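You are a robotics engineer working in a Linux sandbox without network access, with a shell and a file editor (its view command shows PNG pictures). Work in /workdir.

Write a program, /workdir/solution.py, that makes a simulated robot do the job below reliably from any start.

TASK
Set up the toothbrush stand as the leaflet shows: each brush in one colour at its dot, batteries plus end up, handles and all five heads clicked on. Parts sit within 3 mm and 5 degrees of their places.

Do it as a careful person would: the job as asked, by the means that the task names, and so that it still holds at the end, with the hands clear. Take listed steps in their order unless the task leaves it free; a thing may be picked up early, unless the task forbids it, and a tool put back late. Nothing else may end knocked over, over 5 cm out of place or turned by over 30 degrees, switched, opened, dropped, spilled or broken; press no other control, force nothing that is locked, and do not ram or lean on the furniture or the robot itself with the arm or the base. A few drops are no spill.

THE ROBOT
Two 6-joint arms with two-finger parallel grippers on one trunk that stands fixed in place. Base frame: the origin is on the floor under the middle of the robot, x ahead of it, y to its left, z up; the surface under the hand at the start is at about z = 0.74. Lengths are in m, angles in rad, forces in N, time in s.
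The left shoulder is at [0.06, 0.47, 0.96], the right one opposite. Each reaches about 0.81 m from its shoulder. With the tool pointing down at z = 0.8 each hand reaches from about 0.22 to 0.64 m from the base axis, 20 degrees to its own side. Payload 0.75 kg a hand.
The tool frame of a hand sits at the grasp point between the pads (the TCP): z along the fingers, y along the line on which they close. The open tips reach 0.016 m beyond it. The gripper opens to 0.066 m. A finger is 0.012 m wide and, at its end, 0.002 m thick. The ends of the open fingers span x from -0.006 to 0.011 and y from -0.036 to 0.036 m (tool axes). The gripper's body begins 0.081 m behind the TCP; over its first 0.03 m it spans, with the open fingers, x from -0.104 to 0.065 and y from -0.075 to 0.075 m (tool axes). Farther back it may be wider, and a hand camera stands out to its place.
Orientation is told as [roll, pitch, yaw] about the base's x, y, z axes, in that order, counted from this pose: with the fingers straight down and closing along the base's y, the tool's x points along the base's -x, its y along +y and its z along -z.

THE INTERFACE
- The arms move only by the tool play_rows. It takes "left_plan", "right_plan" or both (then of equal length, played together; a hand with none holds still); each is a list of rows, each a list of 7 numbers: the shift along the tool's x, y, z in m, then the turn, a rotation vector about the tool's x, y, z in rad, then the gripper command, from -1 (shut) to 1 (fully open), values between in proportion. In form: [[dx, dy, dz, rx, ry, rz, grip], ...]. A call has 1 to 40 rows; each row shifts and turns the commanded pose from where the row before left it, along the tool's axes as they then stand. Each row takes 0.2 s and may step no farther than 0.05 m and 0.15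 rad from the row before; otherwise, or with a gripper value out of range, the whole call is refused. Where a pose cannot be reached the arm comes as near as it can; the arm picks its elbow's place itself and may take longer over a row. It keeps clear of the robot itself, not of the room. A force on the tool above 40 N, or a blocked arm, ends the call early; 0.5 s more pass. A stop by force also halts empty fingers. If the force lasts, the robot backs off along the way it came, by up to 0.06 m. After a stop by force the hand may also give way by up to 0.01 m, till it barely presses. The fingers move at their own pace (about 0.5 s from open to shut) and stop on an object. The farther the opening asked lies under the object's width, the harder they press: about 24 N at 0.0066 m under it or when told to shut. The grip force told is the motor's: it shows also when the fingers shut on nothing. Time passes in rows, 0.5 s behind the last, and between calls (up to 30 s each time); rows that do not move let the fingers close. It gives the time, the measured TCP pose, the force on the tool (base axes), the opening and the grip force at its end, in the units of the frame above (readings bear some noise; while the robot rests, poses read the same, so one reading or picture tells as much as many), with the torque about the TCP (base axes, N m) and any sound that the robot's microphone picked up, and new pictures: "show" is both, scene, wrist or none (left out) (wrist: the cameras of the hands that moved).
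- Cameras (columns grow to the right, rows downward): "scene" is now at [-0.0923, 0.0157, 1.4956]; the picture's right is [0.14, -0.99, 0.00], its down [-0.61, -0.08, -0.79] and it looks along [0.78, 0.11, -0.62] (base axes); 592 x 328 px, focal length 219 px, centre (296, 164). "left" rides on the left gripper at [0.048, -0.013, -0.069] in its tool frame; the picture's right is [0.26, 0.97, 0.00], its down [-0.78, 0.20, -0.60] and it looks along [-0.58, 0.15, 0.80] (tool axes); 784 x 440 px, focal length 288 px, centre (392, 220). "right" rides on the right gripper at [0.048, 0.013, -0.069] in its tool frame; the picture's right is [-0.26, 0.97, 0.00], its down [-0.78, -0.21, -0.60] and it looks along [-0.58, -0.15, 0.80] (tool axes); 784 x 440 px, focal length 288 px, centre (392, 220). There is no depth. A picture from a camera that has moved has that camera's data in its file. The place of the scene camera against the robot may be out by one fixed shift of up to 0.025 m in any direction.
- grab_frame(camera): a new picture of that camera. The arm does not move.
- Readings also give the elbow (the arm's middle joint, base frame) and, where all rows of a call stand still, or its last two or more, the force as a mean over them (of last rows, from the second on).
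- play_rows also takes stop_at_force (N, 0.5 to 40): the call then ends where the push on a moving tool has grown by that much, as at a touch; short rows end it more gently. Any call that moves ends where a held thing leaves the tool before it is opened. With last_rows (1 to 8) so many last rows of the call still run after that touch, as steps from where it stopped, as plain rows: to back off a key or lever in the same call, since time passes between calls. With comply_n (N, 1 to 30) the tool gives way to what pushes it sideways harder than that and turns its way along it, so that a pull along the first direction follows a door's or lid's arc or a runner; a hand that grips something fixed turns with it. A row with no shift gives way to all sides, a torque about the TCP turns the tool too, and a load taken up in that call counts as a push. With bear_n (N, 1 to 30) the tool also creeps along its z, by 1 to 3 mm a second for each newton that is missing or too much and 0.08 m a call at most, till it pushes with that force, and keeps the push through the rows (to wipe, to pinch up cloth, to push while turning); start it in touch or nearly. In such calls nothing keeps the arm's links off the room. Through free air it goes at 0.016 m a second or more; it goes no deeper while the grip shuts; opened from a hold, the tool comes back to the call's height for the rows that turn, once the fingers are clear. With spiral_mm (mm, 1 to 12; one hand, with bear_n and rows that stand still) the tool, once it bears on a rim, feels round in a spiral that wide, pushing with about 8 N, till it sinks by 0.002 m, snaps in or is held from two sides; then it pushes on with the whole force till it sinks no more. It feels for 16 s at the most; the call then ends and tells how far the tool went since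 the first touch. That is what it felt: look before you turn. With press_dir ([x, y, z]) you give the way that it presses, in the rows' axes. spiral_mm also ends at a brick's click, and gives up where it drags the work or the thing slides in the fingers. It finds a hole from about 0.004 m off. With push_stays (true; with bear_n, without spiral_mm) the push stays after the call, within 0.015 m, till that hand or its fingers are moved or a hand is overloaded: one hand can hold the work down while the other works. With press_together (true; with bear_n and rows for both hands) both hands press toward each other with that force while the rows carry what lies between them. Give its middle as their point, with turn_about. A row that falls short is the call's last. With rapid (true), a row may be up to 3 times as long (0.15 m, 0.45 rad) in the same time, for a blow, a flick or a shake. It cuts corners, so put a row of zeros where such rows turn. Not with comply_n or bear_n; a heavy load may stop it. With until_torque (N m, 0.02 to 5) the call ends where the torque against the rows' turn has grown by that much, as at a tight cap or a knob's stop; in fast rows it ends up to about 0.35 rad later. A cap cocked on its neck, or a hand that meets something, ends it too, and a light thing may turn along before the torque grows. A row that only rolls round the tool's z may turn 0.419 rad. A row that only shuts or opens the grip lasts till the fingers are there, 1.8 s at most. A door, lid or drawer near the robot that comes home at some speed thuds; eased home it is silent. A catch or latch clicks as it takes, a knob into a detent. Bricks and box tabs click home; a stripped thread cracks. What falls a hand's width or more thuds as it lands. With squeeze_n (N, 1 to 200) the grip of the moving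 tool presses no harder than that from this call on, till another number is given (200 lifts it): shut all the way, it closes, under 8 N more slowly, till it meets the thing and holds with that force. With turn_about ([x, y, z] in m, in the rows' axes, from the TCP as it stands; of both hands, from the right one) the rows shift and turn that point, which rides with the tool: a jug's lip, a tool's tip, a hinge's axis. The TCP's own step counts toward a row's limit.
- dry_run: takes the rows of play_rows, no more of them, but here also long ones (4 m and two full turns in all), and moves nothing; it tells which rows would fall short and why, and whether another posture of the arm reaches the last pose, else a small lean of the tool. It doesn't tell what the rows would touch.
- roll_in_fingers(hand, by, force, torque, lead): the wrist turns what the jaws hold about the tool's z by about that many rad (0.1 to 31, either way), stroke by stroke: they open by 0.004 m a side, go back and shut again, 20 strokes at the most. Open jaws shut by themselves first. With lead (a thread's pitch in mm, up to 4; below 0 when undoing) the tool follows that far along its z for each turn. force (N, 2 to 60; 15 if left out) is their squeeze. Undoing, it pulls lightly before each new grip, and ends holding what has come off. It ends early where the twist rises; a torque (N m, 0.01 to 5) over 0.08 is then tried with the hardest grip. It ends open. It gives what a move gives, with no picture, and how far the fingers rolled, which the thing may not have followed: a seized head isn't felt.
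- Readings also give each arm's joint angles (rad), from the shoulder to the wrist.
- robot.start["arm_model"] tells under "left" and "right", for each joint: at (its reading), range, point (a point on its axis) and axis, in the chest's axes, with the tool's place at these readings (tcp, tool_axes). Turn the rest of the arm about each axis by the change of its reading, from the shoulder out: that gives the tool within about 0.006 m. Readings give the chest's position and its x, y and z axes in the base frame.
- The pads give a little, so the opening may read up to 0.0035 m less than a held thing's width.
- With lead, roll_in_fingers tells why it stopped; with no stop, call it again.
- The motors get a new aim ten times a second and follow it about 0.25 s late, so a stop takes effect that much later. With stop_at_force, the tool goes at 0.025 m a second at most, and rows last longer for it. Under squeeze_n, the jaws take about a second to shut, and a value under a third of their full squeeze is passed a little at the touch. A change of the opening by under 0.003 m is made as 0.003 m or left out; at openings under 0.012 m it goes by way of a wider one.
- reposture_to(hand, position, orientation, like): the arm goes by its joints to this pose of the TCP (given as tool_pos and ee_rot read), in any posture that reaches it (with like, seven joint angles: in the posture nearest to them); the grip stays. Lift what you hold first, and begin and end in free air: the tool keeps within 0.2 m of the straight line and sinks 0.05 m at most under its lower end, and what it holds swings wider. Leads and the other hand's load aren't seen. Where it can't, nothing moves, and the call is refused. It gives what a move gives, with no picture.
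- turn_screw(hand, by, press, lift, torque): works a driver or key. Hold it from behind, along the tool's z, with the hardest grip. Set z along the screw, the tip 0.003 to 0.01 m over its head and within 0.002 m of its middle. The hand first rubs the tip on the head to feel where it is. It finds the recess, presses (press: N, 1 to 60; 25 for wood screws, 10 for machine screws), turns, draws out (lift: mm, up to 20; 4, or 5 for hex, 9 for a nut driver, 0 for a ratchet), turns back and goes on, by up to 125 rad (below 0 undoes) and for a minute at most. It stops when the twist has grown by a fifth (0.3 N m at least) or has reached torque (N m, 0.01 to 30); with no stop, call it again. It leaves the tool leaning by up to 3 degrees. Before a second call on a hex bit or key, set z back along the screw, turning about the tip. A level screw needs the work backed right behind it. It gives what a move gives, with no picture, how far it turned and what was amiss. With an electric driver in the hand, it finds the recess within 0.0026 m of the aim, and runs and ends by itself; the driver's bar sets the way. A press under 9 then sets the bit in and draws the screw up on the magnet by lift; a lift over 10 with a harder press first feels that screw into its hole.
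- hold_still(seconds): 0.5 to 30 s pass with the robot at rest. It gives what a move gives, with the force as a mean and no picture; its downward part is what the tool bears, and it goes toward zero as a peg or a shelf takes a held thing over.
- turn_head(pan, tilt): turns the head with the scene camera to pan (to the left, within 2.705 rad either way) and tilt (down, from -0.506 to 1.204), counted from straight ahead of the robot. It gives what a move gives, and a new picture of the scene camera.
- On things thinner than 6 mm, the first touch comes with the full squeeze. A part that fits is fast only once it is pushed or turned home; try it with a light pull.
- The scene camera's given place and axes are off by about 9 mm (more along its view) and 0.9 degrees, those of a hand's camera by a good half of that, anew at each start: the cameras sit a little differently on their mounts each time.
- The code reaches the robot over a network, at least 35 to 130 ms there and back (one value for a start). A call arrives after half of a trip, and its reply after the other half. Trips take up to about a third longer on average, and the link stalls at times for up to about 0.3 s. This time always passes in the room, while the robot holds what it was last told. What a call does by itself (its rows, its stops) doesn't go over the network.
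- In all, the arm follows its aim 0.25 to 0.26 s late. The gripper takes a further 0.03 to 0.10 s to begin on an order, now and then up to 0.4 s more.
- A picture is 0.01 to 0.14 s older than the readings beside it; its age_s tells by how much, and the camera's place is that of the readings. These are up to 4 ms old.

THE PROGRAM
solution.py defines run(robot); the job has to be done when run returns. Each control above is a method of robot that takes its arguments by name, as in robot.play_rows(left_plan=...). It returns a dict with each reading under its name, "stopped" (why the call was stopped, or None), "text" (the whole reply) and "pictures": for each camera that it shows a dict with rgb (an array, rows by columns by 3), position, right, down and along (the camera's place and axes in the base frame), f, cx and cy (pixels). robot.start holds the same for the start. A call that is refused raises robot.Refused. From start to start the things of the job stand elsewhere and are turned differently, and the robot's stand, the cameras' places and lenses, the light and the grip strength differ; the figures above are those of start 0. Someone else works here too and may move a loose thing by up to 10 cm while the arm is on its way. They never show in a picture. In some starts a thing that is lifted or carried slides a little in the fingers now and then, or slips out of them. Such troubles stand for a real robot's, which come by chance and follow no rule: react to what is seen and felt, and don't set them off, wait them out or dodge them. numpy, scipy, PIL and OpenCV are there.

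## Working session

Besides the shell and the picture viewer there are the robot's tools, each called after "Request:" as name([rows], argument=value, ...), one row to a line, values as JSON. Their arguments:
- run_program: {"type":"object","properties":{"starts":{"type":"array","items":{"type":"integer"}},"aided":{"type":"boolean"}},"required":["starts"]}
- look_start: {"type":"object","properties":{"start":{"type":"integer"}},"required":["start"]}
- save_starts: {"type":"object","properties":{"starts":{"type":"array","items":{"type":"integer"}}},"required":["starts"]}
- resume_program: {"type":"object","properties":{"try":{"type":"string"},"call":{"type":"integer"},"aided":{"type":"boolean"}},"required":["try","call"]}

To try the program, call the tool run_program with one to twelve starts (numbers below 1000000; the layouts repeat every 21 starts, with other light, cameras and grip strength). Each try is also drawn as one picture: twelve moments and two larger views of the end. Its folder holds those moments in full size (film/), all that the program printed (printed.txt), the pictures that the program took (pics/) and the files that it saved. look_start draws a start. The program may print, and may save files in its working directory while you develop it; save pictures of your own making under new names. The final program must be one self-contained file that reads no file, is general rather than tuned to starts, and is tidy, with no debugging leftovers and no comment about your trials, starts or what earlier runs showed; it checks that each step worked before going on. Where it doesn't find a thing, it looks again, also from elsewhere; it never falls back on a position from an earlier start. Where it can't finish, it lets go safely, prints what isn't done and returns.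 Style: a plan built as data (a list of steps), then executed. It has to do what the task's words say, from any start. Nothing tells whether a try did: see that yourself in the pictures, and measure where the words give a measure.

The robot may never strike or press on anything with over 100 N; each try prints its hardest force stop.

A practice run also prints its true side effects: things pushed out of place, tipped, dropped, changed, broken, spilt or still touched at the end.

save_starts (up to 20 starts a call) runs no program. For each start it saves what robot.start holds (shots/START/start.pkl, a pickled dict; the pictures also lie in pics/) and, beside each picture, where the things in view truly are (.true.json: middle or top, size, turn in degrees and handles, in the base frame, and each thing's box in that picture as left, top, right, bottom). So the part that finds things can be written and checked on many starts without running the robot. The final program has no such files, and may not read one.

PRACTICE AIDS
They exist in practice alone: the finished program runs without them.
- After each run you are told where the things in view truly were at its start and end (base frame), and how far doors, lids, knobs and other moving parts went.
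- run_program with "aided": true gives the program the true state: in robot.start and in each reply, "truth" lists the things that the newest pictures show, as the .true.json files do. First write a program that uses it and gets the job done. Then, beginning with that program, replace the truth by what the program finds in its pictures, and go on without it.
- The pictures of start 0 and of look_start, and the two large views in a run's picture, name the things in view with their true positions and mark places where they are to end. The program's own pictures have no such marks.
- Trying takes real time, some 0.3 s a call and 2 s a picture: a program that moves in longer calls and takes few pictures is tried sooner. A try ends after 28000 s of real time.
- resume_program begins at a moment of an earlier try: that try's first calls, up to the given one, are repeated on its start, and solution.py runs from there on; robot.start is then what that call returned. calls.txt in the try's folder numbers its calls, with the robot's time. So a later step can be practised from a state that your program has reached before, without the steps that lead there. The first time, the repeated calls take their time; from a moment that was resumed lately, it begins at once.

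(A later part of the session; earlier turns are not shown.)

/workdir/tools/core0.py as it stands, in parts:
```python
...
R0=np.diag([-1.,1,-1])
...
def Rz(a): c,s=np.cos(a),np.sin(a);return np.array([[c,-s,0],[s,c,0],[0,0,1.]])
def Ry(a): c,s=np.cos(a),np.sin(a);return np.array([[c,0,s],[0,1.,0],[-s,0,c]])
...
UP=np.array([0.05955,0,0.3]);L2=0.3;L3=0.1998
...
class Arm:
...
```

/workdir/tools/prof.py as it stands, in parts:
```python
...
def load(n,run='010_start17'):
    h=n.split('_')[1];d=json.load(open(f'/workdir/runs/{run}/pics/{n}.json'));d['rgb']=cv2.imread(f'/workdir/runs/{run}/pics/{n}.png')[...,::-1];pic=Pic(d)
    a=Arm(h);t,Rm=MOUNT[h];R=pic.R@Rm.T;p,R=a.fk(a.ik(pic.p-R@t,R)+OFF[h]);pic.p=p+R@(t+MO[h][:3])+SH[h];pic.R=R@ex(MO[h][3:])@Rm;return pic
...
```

View /workdir/view/a.png

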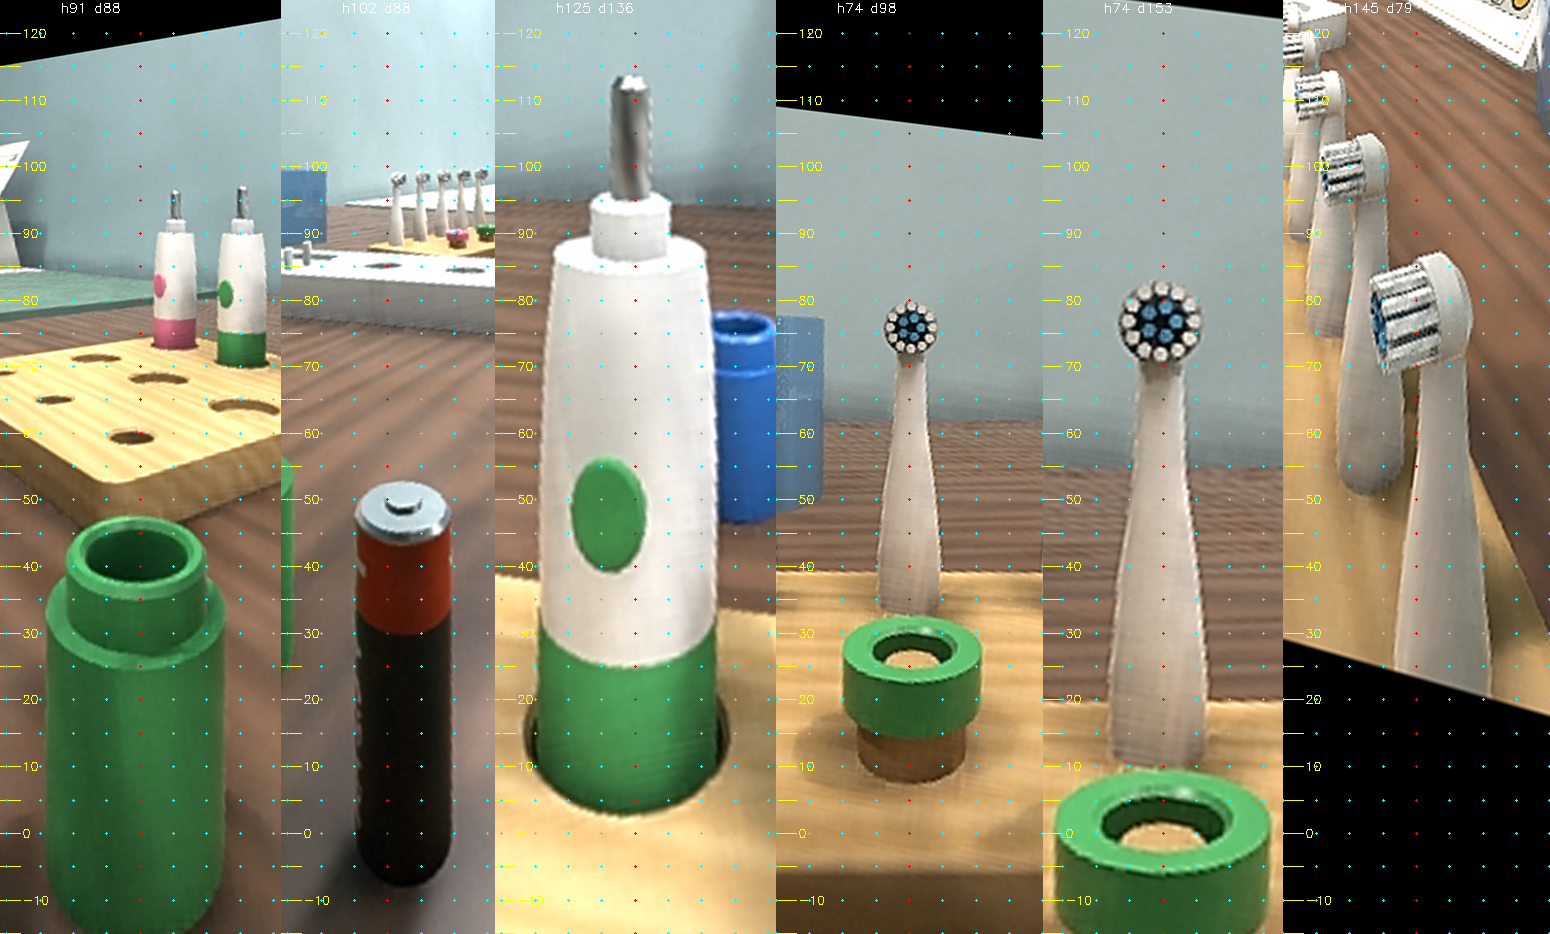

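View /workdir/view/b.png

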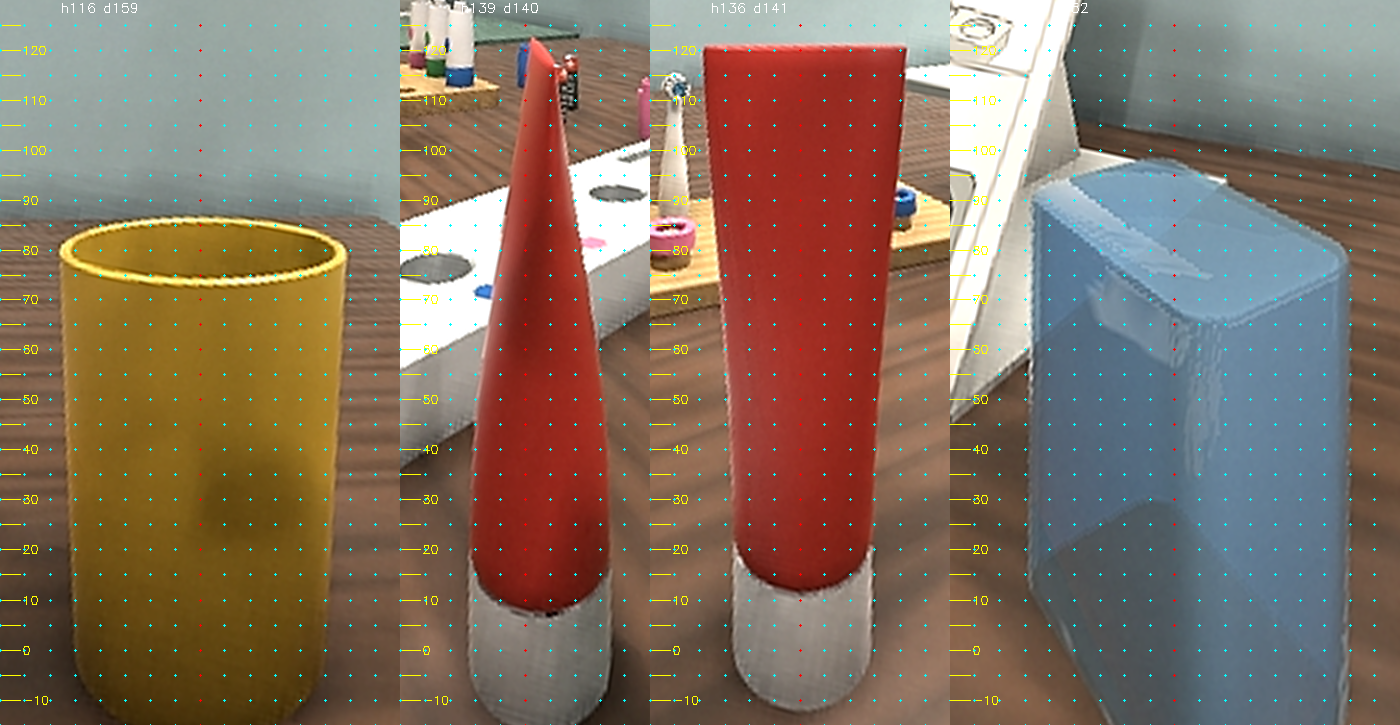

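```bash
cd /workdir/tools; cat > feas.py <<'E'
from core0 import *
import json,sys
def ikv(S,p,R):
    W=p-R[:,:,2]*L3-S;r=np.hypot(W[:,0],W[:,1]);d2=(W**2).sum(1);L1=np.linalg.norm(UP);a0=np.arctan2(UP[0],UP[2])
    c=(d2-L1*L1-L2*L2)/(2*L1*L2);e=np.arccos(np.clip(c,-1,1));q1=np.arctan2(W[:,1],W[:,0]);q2=np.arctan2(r,W[:,2])-np.arctan2(L2*np.sin(e),L1+L2*c)-a0;q3=e+a0
    M=Rot.from_euler('ZY',np.c_[q1,q2+q3]).as_matrix().transpose(0,2,1)@R
    q=np.c_[q1,q2,q3,np.arctan2(M[:,1,2],M[:,0,2]),np.arccos(np.clip(M[:,2,2],-1,1)),np.arctan2(M[:,2,1],-M[:,2,0])]
    return q,(e>.3)&(q[:,4]>.3)&(q[:,4]<2.1)&(abs(q[:,3])<2)&(abs(q[:,5])<2.9)&(q2<1.2)&(q3<2.9)
def grid(xs,ys,zs,r): return [(x,y,z,r) for x in xs for y in ys for z in zs]
def spheres(w):
    F=[]
    for z,lo,hi,t in[(15,-2,7,1),(8,-4,9,3),(0,-6,10,6),(-10,-9,12,10),(-20,-14,16,15),(-32,-20,19,20),(-44,-25,24,24),(-56,-30,32,26),(-72,-22,22,27)]:
        F+=[(x,s*(w*500+y),z,1) for s in(-1,1) for x in np.linspace(lo,hi,2+(hi-lo)//14) for y in {1,t/2,t}]
    B=grid((-16,0,16),np.linspace(-64,64,11),(-91,),12)+grid((36,52),(-8,8),(-84,),14)+grid((-24,0),(-16,16),(-120,),20)+grid((-50,-75),(-12,12),(-128,),16)+grid((-100,),(-12,12),(-118,),18)+grid((0,),(0,),(-155,-185,-210),30)
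    return np.array(F+B)*1e-3,len(F)
def sdf(X,ob):
    d=np.full(X.shape[:-1],1.)
    for c,yaw,hx,hy,z0,z1,r in ob:
        Y=(X[...,:2]-c)@Rz(yaw)[:2,:2];a=np.abs(Y)-[hx-r,hy-r];dh=np.linalg.norm(np.maximum(a,0),axis=-1)+np.minimum(a.max(-1),0)-r;dz=X[...,2]-z1-.74
        d=np.minimum(d,np.hypot(np.maximum(dh,0),np.maximum(dz,0))+np.minimum(np.maximum(dh,dz),0))
    return np.minimum(d,X[...,2]-.74)
TH=np.radians([-30,-15,0,15,30,40,50,60]);PS=np.radians(np.arange(0,360,10))
RR=np.array([[Rz(p)@Ry(-t)@R0 for p in PS] for t in TH]).reshape(-1,3,3)
def feas(h,G,yaw,w,lift,ob,d=.004):
    R=Rz(yaw)@RR;S=Arm(h).S;ok=np.ones(len(R),bool);p=G-R@[.002,0,d]
    for z in(0,lift):ok&=ikv(S,p+[0,0,z],R)[1]
    sp,n=spheres(w);i=np.where(ok)[0];ob=[o for o in ob if np.linalg.norm(o[0]-G[:2])<.25+o[2]]
    for z in(0,lift/2,lift):
        X=p[i,None]+sp[:,:3]@R[i].transpose(0,2,1)+[0,0,z];m=(sdf(X,ob)-sp[:,3]-np.where(sp[:,2]>-.005,0,.004)).min(1);ok[i]&=m>0;i=np.where(ok)[0]
    return ok.reshape(len(TH),len(PS))
def truth(s):
    T={}
    for c in['scene','left','right']:
        for t in json.load(open(f'/workdir/shots/{s}/pics/000_{c}.true.json'))['things']:T[(t['name'],tuple(t['centre']))]=t
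    return list(T.values())
cyl=lambda c,r,z:(np.array(c[:2]),0,r,r,0,z,r)
for s in range(20):
    T=truth(s);st=[t for t in T if 'stand' in t['name']][0];c=np.array(st['centre']);yaw=np.radians(st['yaw']);at=lambda x,y,z:np.r_[c[:2]+Rz(yaw)[:2,:2]@[x,y],.74+z]
    base=[(c[:2],yaw,.19,.0425,0,.027,.014)];X=[-.1,-.045,.01]
    loose=[(t['name'],(np.array(t['centre'][:2]),np.radians(t['yaw']),t['size'][0]/2,t['size'][1]/2,0,t['foot_top_z'][1]-.74,min(t['size'][:2])/2*(.3 if 'hood' in t['name'] else 1))) for t in T if 'stand' not in t['name']]
    out=[]
    def ev(name,G,w,lift,extra,gone,mask=None,d=.004):
        ob=base+extra+[o for n,o in loose if not any(g in n for g in gone)];r=''
        for h in('left','right'):
            f=feas(h,G,yaw,w,lift,ob,d)
            if mask is not None:f=f&mask
            r+=('%s%d'%(h[0].upper(),f.sum()) if f.any() else '')
        out.append(name+':'+(r or '!!!'))
    for k in(0,2):ev('case',at(X[k],0,.043),.036,.035,[cyl(at(x,0,0),.013,.055) for x in X if x!=X[k]],['case'])
    for k in range(3):ev('hnd',at(X[k],0,.114),.036,.035,[cyl(at(x,0,0),.013,.135) for x in X if x!=X[k]],['case','batt','handle'])
    for k in range(3):ev('head',at(X[k],0,.165),.03,.04,[cyl(at(x,0,0),.012,.208) for x in X if x!=X[k]],['case','batt','handle'])
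    br=[cyl(at(x,0,0),.013,.135) for x in X]+[cyl(at(x,-.003,0),.009,.208) for x in X]
    for y in(-.015,.015):ev('sp',at(.0715,y,.055),.022,.035,br+[cyl(at(.0715,-y,0),.008,.094)],['case','batt','handle'])
    m=np.zeros((len(TH),36),bool);m[:,[9,27]]=1
    ev('hood',at(.0715,0,.095),.05,.085,br,['case','batt','handle','hood'],m)
    br+=[(at(.0715,0,0)[:2],yaw,.02,.033,0,.107,.007)]
    ev('cup',at(.146,0,.085),.066,.03,br,['case','batt','handle','hood','cup'])
    m=np.zeros((len(TH),36),bool);m[:,[0,18]]=1
    ev('tubeF',at(-.1575,0,.115),.025,.03,br,['case','batt','handle','hood','tube'],m)
    m=np.zeros((len(TH),36),bool);m[4:]=1
    ev('tubeR',at(-.1575,0,.062),.045,.03,br,['case','batt','handle','hood','tube'],m)
    print(s,' '.join(out))
E
time python3 feas.py
```

```text
0 case:L36R1 case:R38 hnd:L37R2 hnd:L3R8 hnd:R45 head:L34R1 head:L1R6 head:R40 sp:R34 sp:!!! hood:R2 cup:R102 tubeF:L5 tubeR:L30
1 case:L23R4 case:L155R36 hnd:L13R5 hnd:L48R9 hnd:L152R36 head:L2R3 head:L18R8 head:L131R30 sp:L42 sp:L44R50 hood:L2R2 cup:L150R39 tubeF:!!! tubeR:!!!
2 case:L174 case:L165 hnd:L174 hnd:L127 hnd:L152 head:L134 head:L55 head:L103 sp:L46 sp:!!! hood:L2 cup:L36 tubeF:L8 tubeR:L42
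3 case:L5R28 case:L12R186 hnd:L7R7 hnd:L9R60 hnd:L13R190 head:L5 head:L4R12 head:L9R154 sp:L20R54 sp:R55 hood:L1R4 cup:L4R143 tubeF:!!! tubeR:L2
4 case:L68 case:L177 hnd:L48 hnd:L98 hnd:L177 head:L20 head:L47 head:L145 sp:L35 sp:L47R10 hood:L2 cup:L149R18 tubeF:!!! tubeR:!!!
5 case:!!! case:L25R29 hnd:!!! hnd:L2R2 hnd:L29R37 head:!!! head:L1 head:L23R34 sp:L44R3 sp:R24 hood:L2R2 cup:L64R109 tubeF:!!! tubeR:!!!
6 case:R21 case:L27R78 hnd:R13 hnd:L2R27 hnd:L31R81 head:R6 head:R14 head:L24R72 sp:L39R4 sp:L1R48 hood:L2R2 cup:L110R136 tubeF:!!! tubeR:!!!
7 case:L2 case:L63 hnd:L1 hnd:L16 hnd:L79R2 head:!!! head:L4 head:L67R5 sp:L45 sp:L17R7 hood:L2 cup:L149R28 tubeF:!!! tubeR:!!!
8 case:L181R60 case:L80R10 hnd:L178R56 hnd:L103R20 hnd:L59R7 head:L145R45 head:L47R12 head:L28R6 sp:!!! sp:L18 hood:L2 cup:!!! tubeF:L8R5 tubeR:L43R28
9 case:L173 case:L187 hnd:L159 hnd:L136 hnd:L188 head:L118 head:L59 head:L144 sp:L33 sp:L37R9 hood:!!! cup:L154R47 tubeF:L3 tubeR:L24
10 case:R8 case:L30R12 hnd:R11 hnd:L1R8 hnd:L34R13 head:R8 head:R6 head:L26R11 sp:L24 sp:L34R20 hood:R1 cup:L150R3 tubeF:!!! tubeR:R4
11 case:L137R17 case:L117R155 hnd:L124R6 hnd:L88R23 hnd:L71R155 head:L70 head:L17 head:L49R109 sp:L41R52 sp:R53 hood:L2R4 cup:L16R144 tubeF:L8 tubeR:L30
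12 case:R21 case:L37R97 hnd:R10 hnd:L5R35 hnd:L43R89 head:R5 head:L2R13 head:L37R78 sp:L44R12 sp:L1R46 hood:L2R2 cup:L107R147 tubeF:!!! tubeR:!!!
13 case:L190R27 case:L100 hnd:L185R24 hnd:L108R4 hnd:L58R2 head:L148R21 head:L47R3 head:L27R1 sp:!!! sp:L20 hood:L2 cup:!!! tubeF:L8 tubeR:L46R22
14 case:L122 case:L27R25 hnd:L104 hnd:L48R1 hnd:L24R29 head:L77 head:L16 head:L14R24 sp:L9R38 sp:R1 hood:L2R2 cup:R98 tubeF:L8 tubeR:L32
15 case:L109R42 case:L199R6 hnd:L88R43 hnd:L131R15 hnd:L195R7 head:L17R38 head:L59R9 head:L159R5 sp:L57 sp:L49R5 hood:L4 cup:L144 tubeF:!!! tubeR:R23
16 case:R4 case:L37R81 hnd:L1R3 hnd:L4R22 hnd:L38R83 head:R1 head:L3R8 head:L36R71 sp:L44R11 sp:R48 hood:L2R2 cup:L91R143 tubeF:!!! tubeR:!!!
17 case:L155R57 case:L124R14 hnd:L159R86 hnd:L102R26 hnd:L76R4 head:L121R80 head:L49R10 head:L46R2 sp:R3 sp:L40 hood:L2 cup:L6 tubeF:L8R8 tubeR:L36R39
18 case:L66R192 case:L65R45 hnd:L51R187 hnd:L28R96 hnd:L56R24 head:L37R154 head:L10R24 head:L41R2 sp:R2 sp:L47 hood:!!! cup:L31 tubeF:R5 tubeR:L19R48
19 case:L192 case:L130R9 hnd:L184 hnd:L127 hnd:L117R19 head:L147 head:L56 head:L77R15 sp:L33R32 sp:!!! hood:L2R2 cup:L4R70 tubeF:L8 tubeR:L42
real	0m14.761s
user	0m13.655s
sys	0m0.512s
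```

```bash
cd /workdir; ls; ls tools runs; cat tools/core0.py
```

```text
pics
runs
shots
solution.py
start0
tools
view
runs:
002_start1
003_start0
004_start2
005_start2
006_start17
006_start5
007_start17
008_start17
009_start17
010_start17
010_start2

tools:
base.py
cal0.py
cal1.py
core0.py
crop.py
db0.py
db1.py
feas.py
hull.py
kin.py
mont.py
prof.py
show.py
stand0.py
stand1.py
stand2.py
vis0.py
import numpy as np, cv2, pickle, time
from scipy.spatial.transform import Rotation as Rot
R0=np.diag([-1.,1,-1])
J=[0,1,3,4,5,6]
def rpy2R(r): return Rot.from_euler('xyz',r).as_matrix()@R0
def R2rpy(R): return Rot.from_matrix(R@R0).as_euler('xyz')
def Rz(a): c,s=np.cos(a),np.sin(a);return np.array([[c,-s,0],[s,c,0],[0,0,1.]])
def Ry(a): c,s=np.cos(a),np.sin(a);return np.array([[c,0,s],[0,1.,0],[-s,0,c]])
def Rx(a): c,s=np.cos(a),np.sin(a);return np.array([[1.,0,0],[0,c,-s],[0,s,c]])
def rv(R): return Rot.from_matrix(R).as_rotvec()
def ex(v): return Rot.from_rotvec(v).as_matrix()
UP=np.array([0.05955,0,0.3]);L2=0.3;L3=0.1998
LO=np.array([-3.05,-1.81,0.035,-3.05,-1.83,-3.05]);HI=np.array([3.05,1.22,3.1,3.05,2.19,3.05])
class Arm:
    def __init__(s,h):
        s.h=h;s.S=np.array([0.06,0.47 if h=='left' else -0.47,0.96]);s.sg=np.array([-1,1,1,-1,1,-1.]) if h=='left' else np.ones(6)
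    def chain(s,q):
        R1=Rz(q[0]);R2=R1@Ry(q[1]);E=s.S+R2@UP;R3=R2@Ry(q[2]);W=E+R3[:,2]*L2;R4=R3@Rz(q[3]);R5=R4@Ry(q[4]);R=R5@Rz(q[5])
        return W+R[:,2]*L3,R,np.array([s.S,s.S,E,W,W,W]),np.array([R1[:,2],R1[:,1],R1[:,1],R3[:,2],R4[:,1],R[:,2]])
    def fk(s,q): return s.chain(q)[:2]
    def jac(s,q):
        p,R,P,A=s.chain(q);return np.vstack([np.cross(A,p-P).T,A.T])
    def ik(s,p,R):
        W=p-R[:,2]*L3-s.S;r=np.hypot(W[0],W[1]);d=np.linalg.norm(W);L1=np.linalg.norm(UP);a0=np.arctan2(UP[0],UP[2])
        c=(d*d-L1*L1-L2*L2)/(2*L1*L2)
        if abs(c)>=1:return None
        e=np.arccos(c);q1=np.arctan2(W[1],W[0]);q2=np.arctan2(r,W[2])-np.arctan2(L2*np.sin(e),L1+L2*c)-a0;q3=e+a0
        M=(Rz(q1)@Ry(q2+q3)).T@R
        q=np.array([q1,q2,q3,np.arctan2(M[1,2],M[0,2]),np.arccos(np.clip(M[2,2],-1,1)),np.arctan2(M[2,1],-M[2,0])])
        return q if np.all(q>LO) and np.all(q<HI) else None
    def read(s,l): return np.array(l[s.h+'_joint angles'])[J]*s.sg
MOUNT={'left':(np.array([0.0478,-0.0128,-0.0697]),ex([-0.5436,-0.4187,1.2645])),'right':(np.array([0.0478,0.0128,-0.0697]),ex([-0.4485,-0.5825,1.7595]))}
class B:
    def __init__(s,robot):
        s.r=robot;s.last=robot.start;s.grip={'left':1,'right':1};s.log=[];s.arm={h:Arm(h) for h in('left','right')};s.qc={};s.trace=[]
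    def absolute(s,h,p,R):
        s.last=s.r.reposture_to(hand=h,position=list(p),orientation=list(R2rpy(R)));s.qc[h]=s.arm[h].ik(np.array(p),R);s.note('repo',h)
    def note(s,tag,h):
        s.trace.append((tag,h,s.qc[h].copy(),{k:v for k,v in s.last.items() if k not in('pictures','truth')}))
    def goq(s,h,q,hold=0,n=None,**k):
        a=s.arm[h];q0=s.qc[h];p0,Ra=a.fk(q0);p1,Rb=a.fk(q)
        V=np.array([a.jac(q0+(q-q0)*u)@(q-q0) for u in np.linspace(0,1,9)]);n=n or int(np.ceil(max(1,np.linalg.norm(V[:,:3],axis=1).max()/.04,np.linalg.norm(V[:,3:],axis=1).max()/.13)))
        rows=[]
        for i in range(1,n+1):
            p1,Rb=a.fk(q0+(q-q0)*i/n);rows.append([*map(float,Ra.T@(p1-p0)),*map(float,rv(Ra.T@Rb)),s.grip[h]]);p0,Ra=p1,Rb
        rows+=[[0,0,0,0,0,0,s.grip[h]]]*hold
        for i in range(0,len(rows),40): s.last=s.r.play_rows(**{h+'_plan':rows[i:i+40]},**k)
        s.qc[h]=q.copy();s.note('go',h)
        if s.last['stopped']:print('STOP',s.last['stopped'])
    def snap(s,c,name=None):
        r=s.r.grab_frame(camera=c); s.log.append((name,c,r,s.last,len(s.trace)))
        return r
    def save(s): pickle.dump((s.r.start,s.log,s.trace),open('log.pkl','wb'))
class F(B):
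    def __init__(s,robot,off):
        super().__init__(robot);s.off=off;s.edge={h:np.array([[-3,-32,-18,-4,-5,-4],[3,-6,-2,4,5,4]])*1e-3 for h in s.arm};s.dir={h:np.zeros(6) for h in s.arm}
    def q(s,h):
        a=s.arm[h];return a.read(s.last)+s.off[h]
    def pose(s,h): return s.arm[h].fk(s.q(h))
    def to(s,h,p,R,tol=None,**k):
        qt=s.arm[h].ik(np.array(p,float),R)
        for i in range(5 if tol else 1):
            q=s.q(h);d=qt-q;sg=np.sign(d);qc=s.qc[h].copy();E=s.edge[h]
            for j in range(6):
                if abs(d[j])<.0008:continue
                if sg[j]==s.dir[h][j] and abs(d[j])<.05:qc[j]+=d[j]
                else:qc[j]=qt[j]-s.off[h][j]+E[int(sg[j]>0),j]
                s.dir[h][j]=sg[j]
            s.goq(h,qc,hold=1,**k);q2=s.q(h)
            for j in range(6):
                if (q2-q)[j]*sg[j]>.006:E[int(sg[j]>0),j]+=.6*(qc[j]-q2[j]+s.off[h][j]-E[int(sg[j]>0),j])
            e=s.pose(h)[0]-p;0 and print('  to',np.round(e*1e3,1),np.round((q2-qt)*1e3),s.last[h+'_wrist_force'])
            if tol and np.linalg.norm(e)<tol:break
    def jaw(s,h,w,**k):
        s.grip[h]=float(np.clip(w/.033-1,-1,1));s.last=s.r.play_rows(**{h+'_plan':[[0,0,0,0,0,0,s.grip[h]]]*2},**k);print('jaw',s.last[h+'_opening'],s.last[h+'_finger_force'],s.last['t'])
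```

```bash
cd /workdir; cat tools/feas.py; cat tools/vis0.py; cat tools/stand0.py
```

```text
from core0 import *
import json,sys
def ikv(S,p,R):
    W=p-R[:,:,2]*L3-S;r=np.hypot(W[:,0],W[:,1]);d2=(W**2).sum(1);L1=np.linalg.norm(UP);a0=np.arctan2(UP[0],UP[2])
    c=(d2-L1*L1-L2*L2)/(2*L1*L2);e=np.arccos(np.clip(c,-1,1));q1=np.arctan2(W[:,1],W[:,0]);q2=np.arctan2(r,W[:,2])-np.arctan2(L2*np.sin(e),L1+L2*c)-a0;q3=e+a0
    M=Rot.from_euler('ZY',np.c_[q1,q2+q3]).as_matrix().transpose(0,2,1)@R
    q=np.c_[q1,q2,q3,np.arctan2(M[:,1,2],M[:,0,2]),np.arccos(np.clip(M[:,2,2],-1,1)),np.arctan2(M[:,2,1],-M[:,2,0])]
    return q,(e>.3)&(q[:,4]>.3)&(q[:,4]<2.1)&(abs(q[:,3])<2)&(abs(q[:,5])<2.9)&(q2<1.2)&(q3<2.9)
def grid(xs,ys,zs,r): return [(x,y,z,r) for x in xs for y in ys for z in zs]
def spheres(w):
    F=[]
    for z,lo,hi,t in[(15,-2,7,1),(8,-4,9,3),(0,-6,10,6),(-10,-9,12,10),(-20,-14,16,15),(-32,-20,19,20),(-44,-25,24,24),(-56,-30,32,26),(-72,-22,22,27)]:
        F+=[(x,s*(w*500+y),z,1) for s in(-1,1) for x in np.linspace(lo,hi,2+(hi-lo)//14) for y in {1,t/2,t}]
    B=grid((-16,0,16),np.linspace(-64,64,11),(-91,),12)+grid((36,52),(-8,8),(-84,),14)+grid((-24,0),(-16,16),(-120,),20)+grid((-50,-75),(-12,12),(-128,),16)+grid((-100,),(-12,12),(-118,),18)+grid((0,),(0,),(-155,-185,-210),30)
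    return np.array(F+B)*1e-3,len(F)
def sdf(X,ob):
    d=np.full(X.shape[:-1],1.)
    for c,yaw,hx,hy,z0,z1,r in ob:
        Y=(X[...,:2]-c)@Rz(yaw)[:2,:2];a=np.abs(Y)-[hx-r,hy-r];dh=np.linalg.norm(np.maximum(a,0),axis=-1)+np.minimum(a.max(-1),0)-r;dz=X[...,2]-z1-.74
        d=np.minimum(d,np.hypot(np.maximum(dh,0),np.maximum(dz,0))+np.minimum(np.maximum(dh,dz),0))
    return np.minimum(d,X[...,2]-.74)
TH=np.radians([-30,-15,0,15,30,40,50,60]);PS=np.radians(np.arange(0,360,10))
RR=np.array([[Rz(p)@Ry(-t)@R0 for p in PS] for t in TH]).reshape(-1,3,3)
def feas(h,G,yaw,w,lift,ob,d=.004):
    R=Rz(yaw)@RR;S=Arm(h).S;ok=np.ones(len(R),bool);p=G-R@[.002,0,d]
    for z in(0,lift):ok&=ikv(S,p+[0,0,z],R)[1]
    sp,n=spheres(w);i=np.where(ok)[0];ob=[o for o in ob if np.linalg.norm(o[0]-G[:2])<.25+o[2]]
    for z in(0,lift/2,lift):
        X=p[i,None]+sp[:,:3]@R[i].transpose(0,2,1)+[0,0,z];m=(sdf(X,ob)-sp[:,3]-np.where(sp[:,2]>-.005,0,.004)).min(1);ok[i]&=m>0;i=np.where(ok)[0]
    return ok.reshape(len(TH),len(PS))
def truth(s):
    T={}
    for c in['scene','left','right']:
        for t in json.load(open(f'/workdir/shots/{s}/pics/000_{c}.true.json'))['things']:T[(t['name'],tuple(t['centre']))]=t
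    return list(T.values())
cyl=lambda c,r,z:(np.array(c[:2]),0,r,r,0,z,r)
for s in range(20):
    T=truth(s);st=[t for t in T if 'stand' in t['name']][0];c=np.array(st['centre']);yaw=np.radians(st['yaw']);at=lambda x,y,z:np.r_[c[:2]+Rz(yaw)[:2,:2]@[x,y],.74+z]
    base=[(c[:2],yaw,.19,.0425,0,.027,.014)];X=[-.1,-.045,.01]
    loose=[(t['name'],(np.array(t['centre'][:2]),np.radians(t['yaw']),t['size'][0]/2,t['size'][1]/2,0,t['foot_top_z'][1]-.74,min(t['size'][:2])/2*(.3 if 'hood' in t['name'] else 1))) for t in T if 'stand' not in t['name']]
    out=[]
    def ev(name,G,w,lift,extra,gone,mask=None,d=.004):
        ob=base+extra+[o for n,o in loose if not any(g in n for g in gone)];r=''
        for h in('left','right'):
            f=feas(h,G,yaw,w,lift,ob,d)
            if mask is not None:f=f&mask
            r+=('%s%d'%(h[0].upper(),f.sum()) if f.any() else '')
        out.append(name+':'+(r or '!!!'))
    for k in(0,2):ev('case',at(X[k],0,.043),.036,.035,[cyl(at(x,0,0),.013,.055) for x in X if x!=X[k]],['case'])
    for k in range(3):ev('hnd',at(X[k],0,.114),.036,.035,[cyl(at(x,0,0),.013,.135) for x in X if x!=X[k]],['case','batt','handle'])
    for k in range(3):ev('head',at(X[k],0,.165),.03,.04,[cyl(at(x,0,0),.012,.208) for x in X if x!=X[k]],['case','batt','handle'])
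    br=[cyl(at(x,0,0),.013,.135) for x in X]+[cyl(at(x,-.003,0),.009,.208) for x in X]
    for y in(-.015,.015):ev('sp',at(.0715,y,.055),.022,.035,br+[cyl(at(.0715,-y,0),.008,.094)],['case','batt','handle'])
    m=np.zeros((len(TH),36),bool);m[:,[9,27]]=1
    ev('hood',at(.0715,0,.095),.05,.085,br,['case','batt','handle','hood'],m)
    br+=[(at(.0715,0,0)[:2],yaw,.02,.033,0,.107,.007)]
    ev('cup',at(.146,0,.085),.066,.03,br,['case','batt','handle','hood','cup'])
    m=np.zeros((len(TH),36),bool);m[:,[0,18]]=1
    ev('tubeF',at(-.1575,0,.115),.025,.03,br,['case','batt','handle','hood','tube'],m)
    m=np.zeros((len(TH),36),bool);m[4:]=1
    ev('tubeR',at(-.1575,0,.062),.045,.03,br,['case','batt','handle','hood','tube'],m)
    print(s,' '.join(out))
from core0 import *
def circle(c,r,n,a0=0,a1=2*np.pi):
    a=a0+(np.arange(n)+.5)/n*(a1-a0);d=np.stack([np.cos(a),np.sin(a),0*a],1)
    return np.array(c)+r*d,np.stack([-d[:,1],d[:,0],0*a],1)
def line(a,b,n):
    a=np.array(a,float);b=np.array(b,float);u=(np.arange(n)+.5)[:,None]/n
    return a+(b-a)*u,np.tile((b-a)/np.linalg.norm(b-a),(n,1))
def rrect(c,hx,hy,r,step):
    out=[];c=np.array(c,float)
    for k,(sx,sy) in enumerate([(1,1),(-1,1),(-1,-1),(1,-1)]):
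        out.append(circle(c+[sx*(hx-r),sy*(hy-r),0],r,max(2,int(1.57*r/step)),k*np.pi/2,(k+1)*np.pi/2))
    for a,b in [((hx,-hy+r),(hx,hy-r)),((hx-r,hy),(-hx+r,hy)),((-hx,hy-r),(-hx,-hy+r)),((-hx+r,-hy),(hx-r,-hy))]:
        out.append(line(c+[*a,0],c+[*b,0],max(2,int(np.hypot(a[0]-b[0],a[1]-b[1])/step))))
    return np.vstack([o[0] for o in out]),np.vstack([o[1] for o in out])
class Pic:
    def __init__(s,p):
        s.rgb=p['rgb'].astype('f4');s.f=p['f'];s.c=np.array([p['cx'],p['cy']])-0.5
        s.R=np.array([p['right'],p['down'],p['along']]).T;s.R=Rot.from_matrix(s.R).as_matrix();s.p=np.array(p['position'])
        s.lum=s.rgb.mean(2);s.h,s.w=s.lum.shape
        s.ch={'lum':s.lum,'min':s.rgb.min(2)}
    def proj(s,X): return X[:,:2]/np.maximum(X[:,2:],1e-3)*s.f+s.c
def measure(pic,X,T,ch,L,pol=1):
    u=pic.proj(X);t=pic.proj(X+T*1e-4)-u;t/=np.linalg.norm(t,axis=1)[:,None]+1e-12;n=np.stack([-t[:,1],t[:,0]],1)
    s=np.arange(-L-1,L+1.01,0.5);P=0
    for o in(-1,0,1):
        g=(u+o*t)[:,None]+s[None,:,None]*n[:,None]
        P=P+cv2.remap(ch,g[...,0].astype('f4'),g[...,1].astype('f4'),cv2.INTER_LINEAR,borderMode=cv2.BORDER_REPLICATE)/3
    D=(P[:,2:]-P[:,:-2])*pol;sd=s[1:-1]
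    k=np.argmax((D*np.exp(-.5*(sd/(L*.8))**2))[:,1:-1],1)+1;i=np.arange(len(u))
    for _ in range(2): k=np.clip(k+(D[i,k+1]>D[i,k])-(D[i,k-1]>D[i,k]),1,len(sd)-2)
    a,b,c=D[i,k-1],D[i,k],D[i,k+1]
    d=sd[k]+0.5*np.clip(0.5*(a-c)/np.minimum(a-2*b+c,-1e-6),-1,1)
    e=u+d[:,None]*n
    ok=(X[:,2]>0.02)&(e[:,0]>2)&(e[:,0]<pic.w-3)&(e[:,1]>2)&(e[:,1]<pic.h-3)&(u[:,0]>1)&(u[:,0]<pic.w-2)&(u[:,1]>1)&(u[:,1]<pic.h-2)
    return u,n,d,np.where(ok,b,0),P,k+1
from vis0 import *
from scipy.optimize import least_squares
G0=dict(hx=.19,hy=.0425,rc=.012,x0=-.158,x1=-.103,x2=-.048,x3=.007,x4=.148,r0=.0152,r1=.0142,r4=.0295,dy=-.03,rd=.0055,hy0=0.)
def model(G):
    M=[('out',*rrect([0,0,0],G['hx'],G['hy'],G['rc'],.005),-1)]
    for k in(1,2,3):
        M.append(('dot',*circle([G[f'x{k}'],G['dy'],0],G['rd'],16),1));M.append(('hole',*circle([G[f'x{k}'],G['hy0'],0],G['r1'],24),1))
    M.append(('hole',*circle([G['x0'],G['hy0'],0],G['r0'],24),1));M.append(('cup',*circle([G['x4'],G['hy0'],0],G['r4'],32),1))
    return np.vstack([m[1] for m in M]),np.vstack([m[2] for m in M]),np.concatenate([[m[3]]*len(m[1]) for m in M]),np.concatenate([[m[0]]*len(m[1]) for m in M])
def track(pic,G,R,t,Ls=(24,16,10,6,4,3,2.5)):
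    X0,T0,pol,kind=model(G)
    dark=cv2.dilate(cv2.morphologyEx((pic.rgb.max(2)<50).astype('u1'),cv2.MORPH_OPEN,np.ones((9,9))),np.ones((7,7)))
    for L in Ls:
        X=X0@R.T+t;u,n,d,g,P,k=measure(pic,X,T0@R.T,pic.ch['min'],L,pol[:,None]);e=u+d[:,None]*n
        ei=np.clip(np.round(e).astype(int),0,[pic.w-1,pic.h-1]);ok=(g>10)&(dark[ei[:,1],ei[:,0]]==0)
        w0=ok*np.where(kind=='hole',.3,np.where(kind=='cup',.1,1))
        for it in range(4):
            X=X0@R.T+t;r=((e-pic.proj(X))*n).sum(1);sc=max(.4,L/4)
            w=w0/(1+(r/sc)**2)
            gr=np.c_[n,-(n*X[:,:2]).sum(1)/X[:,2]]*pic.f/X[:,2:];Jm=np.c_[gr,np.cross(X-t,gr)]
            H=Jm.T@(Jm*w[:,None]);dx=np.linalg.solve(H+np.diag([1e4]*3+[3e2]*3)*L,Jm.T@(w*r));t=t+dx[:3];R=ex(dx[3:])@R
    return R,t,H,e,n,ok,r,kind
def init(pic,Rs,c):
    x,y=np.meshgrid(np.arange(-.26,.26,.002),np.arange(-.11,.11,.002));best=None
    for da in np.radians(np.arange(-8,9,2)):
      for dz in(-.015,0,.015):
        Ra=Rs@Rz(da);X=(np.stack([x,y,0*x+dz],-1).reshape(-1,3)@Ra.T+c-pic.p)@pic.R;u=pic.proj(X).reshape(*x.shape,2).astype('f4')
        m=pic.ch['min'];sc=np.where(pic.rgb.max(2)<45,0,np.where(m>110,1,-1)).astype('f4')
        I=cv2.remap(sc,u[...,0],u[...,1],cv2.INTER_LINEAR)
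        Tm=-np.ones((63,210),'f4');Tm[10:53,10:200]=1
        for xx in(-.158,-.103,-.048,.007):cv2.circle(Tm,(int(105+xx/.002),31),6,-1,-1)
        C=cv2.matchTemplate(I,Tm,cv2.TM_CCORR);i,j=np.unravel_index(C.argmax(),C.shape)
        if best is None or C[i,j]>best[0]:best=(C[i,j],Ra,c+Ra@[x[0,j+105]-.001,y[i+31,0],dz])
    return pic.R.T@best[1],pic.R.T@(best[2]-pic.p)
if __name__=='__main__':
    np.set_printoptions(precision=2,suppress=True,linewidth=150)
    D=[]
    for run in['006_start17','006_start5']:
        st,L,T=pickle.load(open(f'/workdir/runs/{run}/log.pkl','rb'))
        s=[t for t in st['truth'] if t['name']=='toothbrush stand'][0];c=np.array(s['centre']);c[2]=0.765;Rs=Rz(np.radians(s['yaw']))
        for n,cam,r,l,k in L:
            pic=Pic(r['pictures'][cam]);D.append(dict(run=run,cam=cam,pic=pic,l=l,k=k,T=T,c=c,Rs=Rs));D[-1]['R'],D[-1]['t']=init(pic,Rs,c)
    G=dict(G0);keys=[k for k in G if k!='hx']
    for it in range(4):
        A=np.zeros((len(keys)+3,)*2);bb=np.zeros(len(keys)+3);res=[]
        for d in D:
            pic=d['pic'];R,t,H,e,n,ok,r,kind=track(pic,G,d['R'],d['t'],*(() if it==0 else[(4,3,2.5,2)]));d.update(R=R,t=t,H=H,rms=np.median(np.abs(r[ok])),n=ok.sum());res.append(d['rms'])
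            if d['rms']>.6:continue
            X0=model(G)[0];X=X0@R.T+t;u=pic.proj(X);gr=np.c_[n,-(n*X[:,:2]).sum(1)/X[:,2]]*pic.f/X[:,2:];Jp=np.c_[gr,np.cross(X-t,gr)]
            Jg=np.array([((pic.proj(model({**G,k:G[k]+1e-7})[0]@R.T+t)-u)*n).sum(1)/1e-7 for k in keys]).T
            xn=X[:,:2]/X[:,2:];Jg=np.c_[Jg,(xn*n).sum(1),(xn*n).sum(1)*(xn**2).sum(1)*pic.f,kind=='out']
            w=ok/(1+(r/.4)**2);W=np.sqrt(w)[:,None];Q=np.linalg.qr(Jp*W)[0];Jw=Jg*W;Jw-=Q@(Q.T@Jw);A+=Jw.T@Jw;bb+=Jw.T@(r*W[:,0])
        dx=np.linalg.solve(A,bb)
        for k,v in zip(keys,dx):G[k]+=v
        print({k:round(v*1e3,2) for k,v in G.items()},'df,k1,bias',np.round(dx[-3:],4),np.percentile(res,[10,50,90,100]))
    for d in D:d['cp'],d['cR']=d['pic'].p,d['pic'].R;del d['pic']
    pickle.dump(D,open('/workdir/view/D.pkl','wb'))
    for d in D[:60:3]:
        Rt=d['Rs']@d['R'].T;pt=d['c']-Rt@d['t'];print(d['cam'],d['n'],round(d['rms'],2),(pt-d['cp'])*1e3,np.degrees(rv(Rt@d['cR'].T)),d['T'][d['k']-1][2])
```

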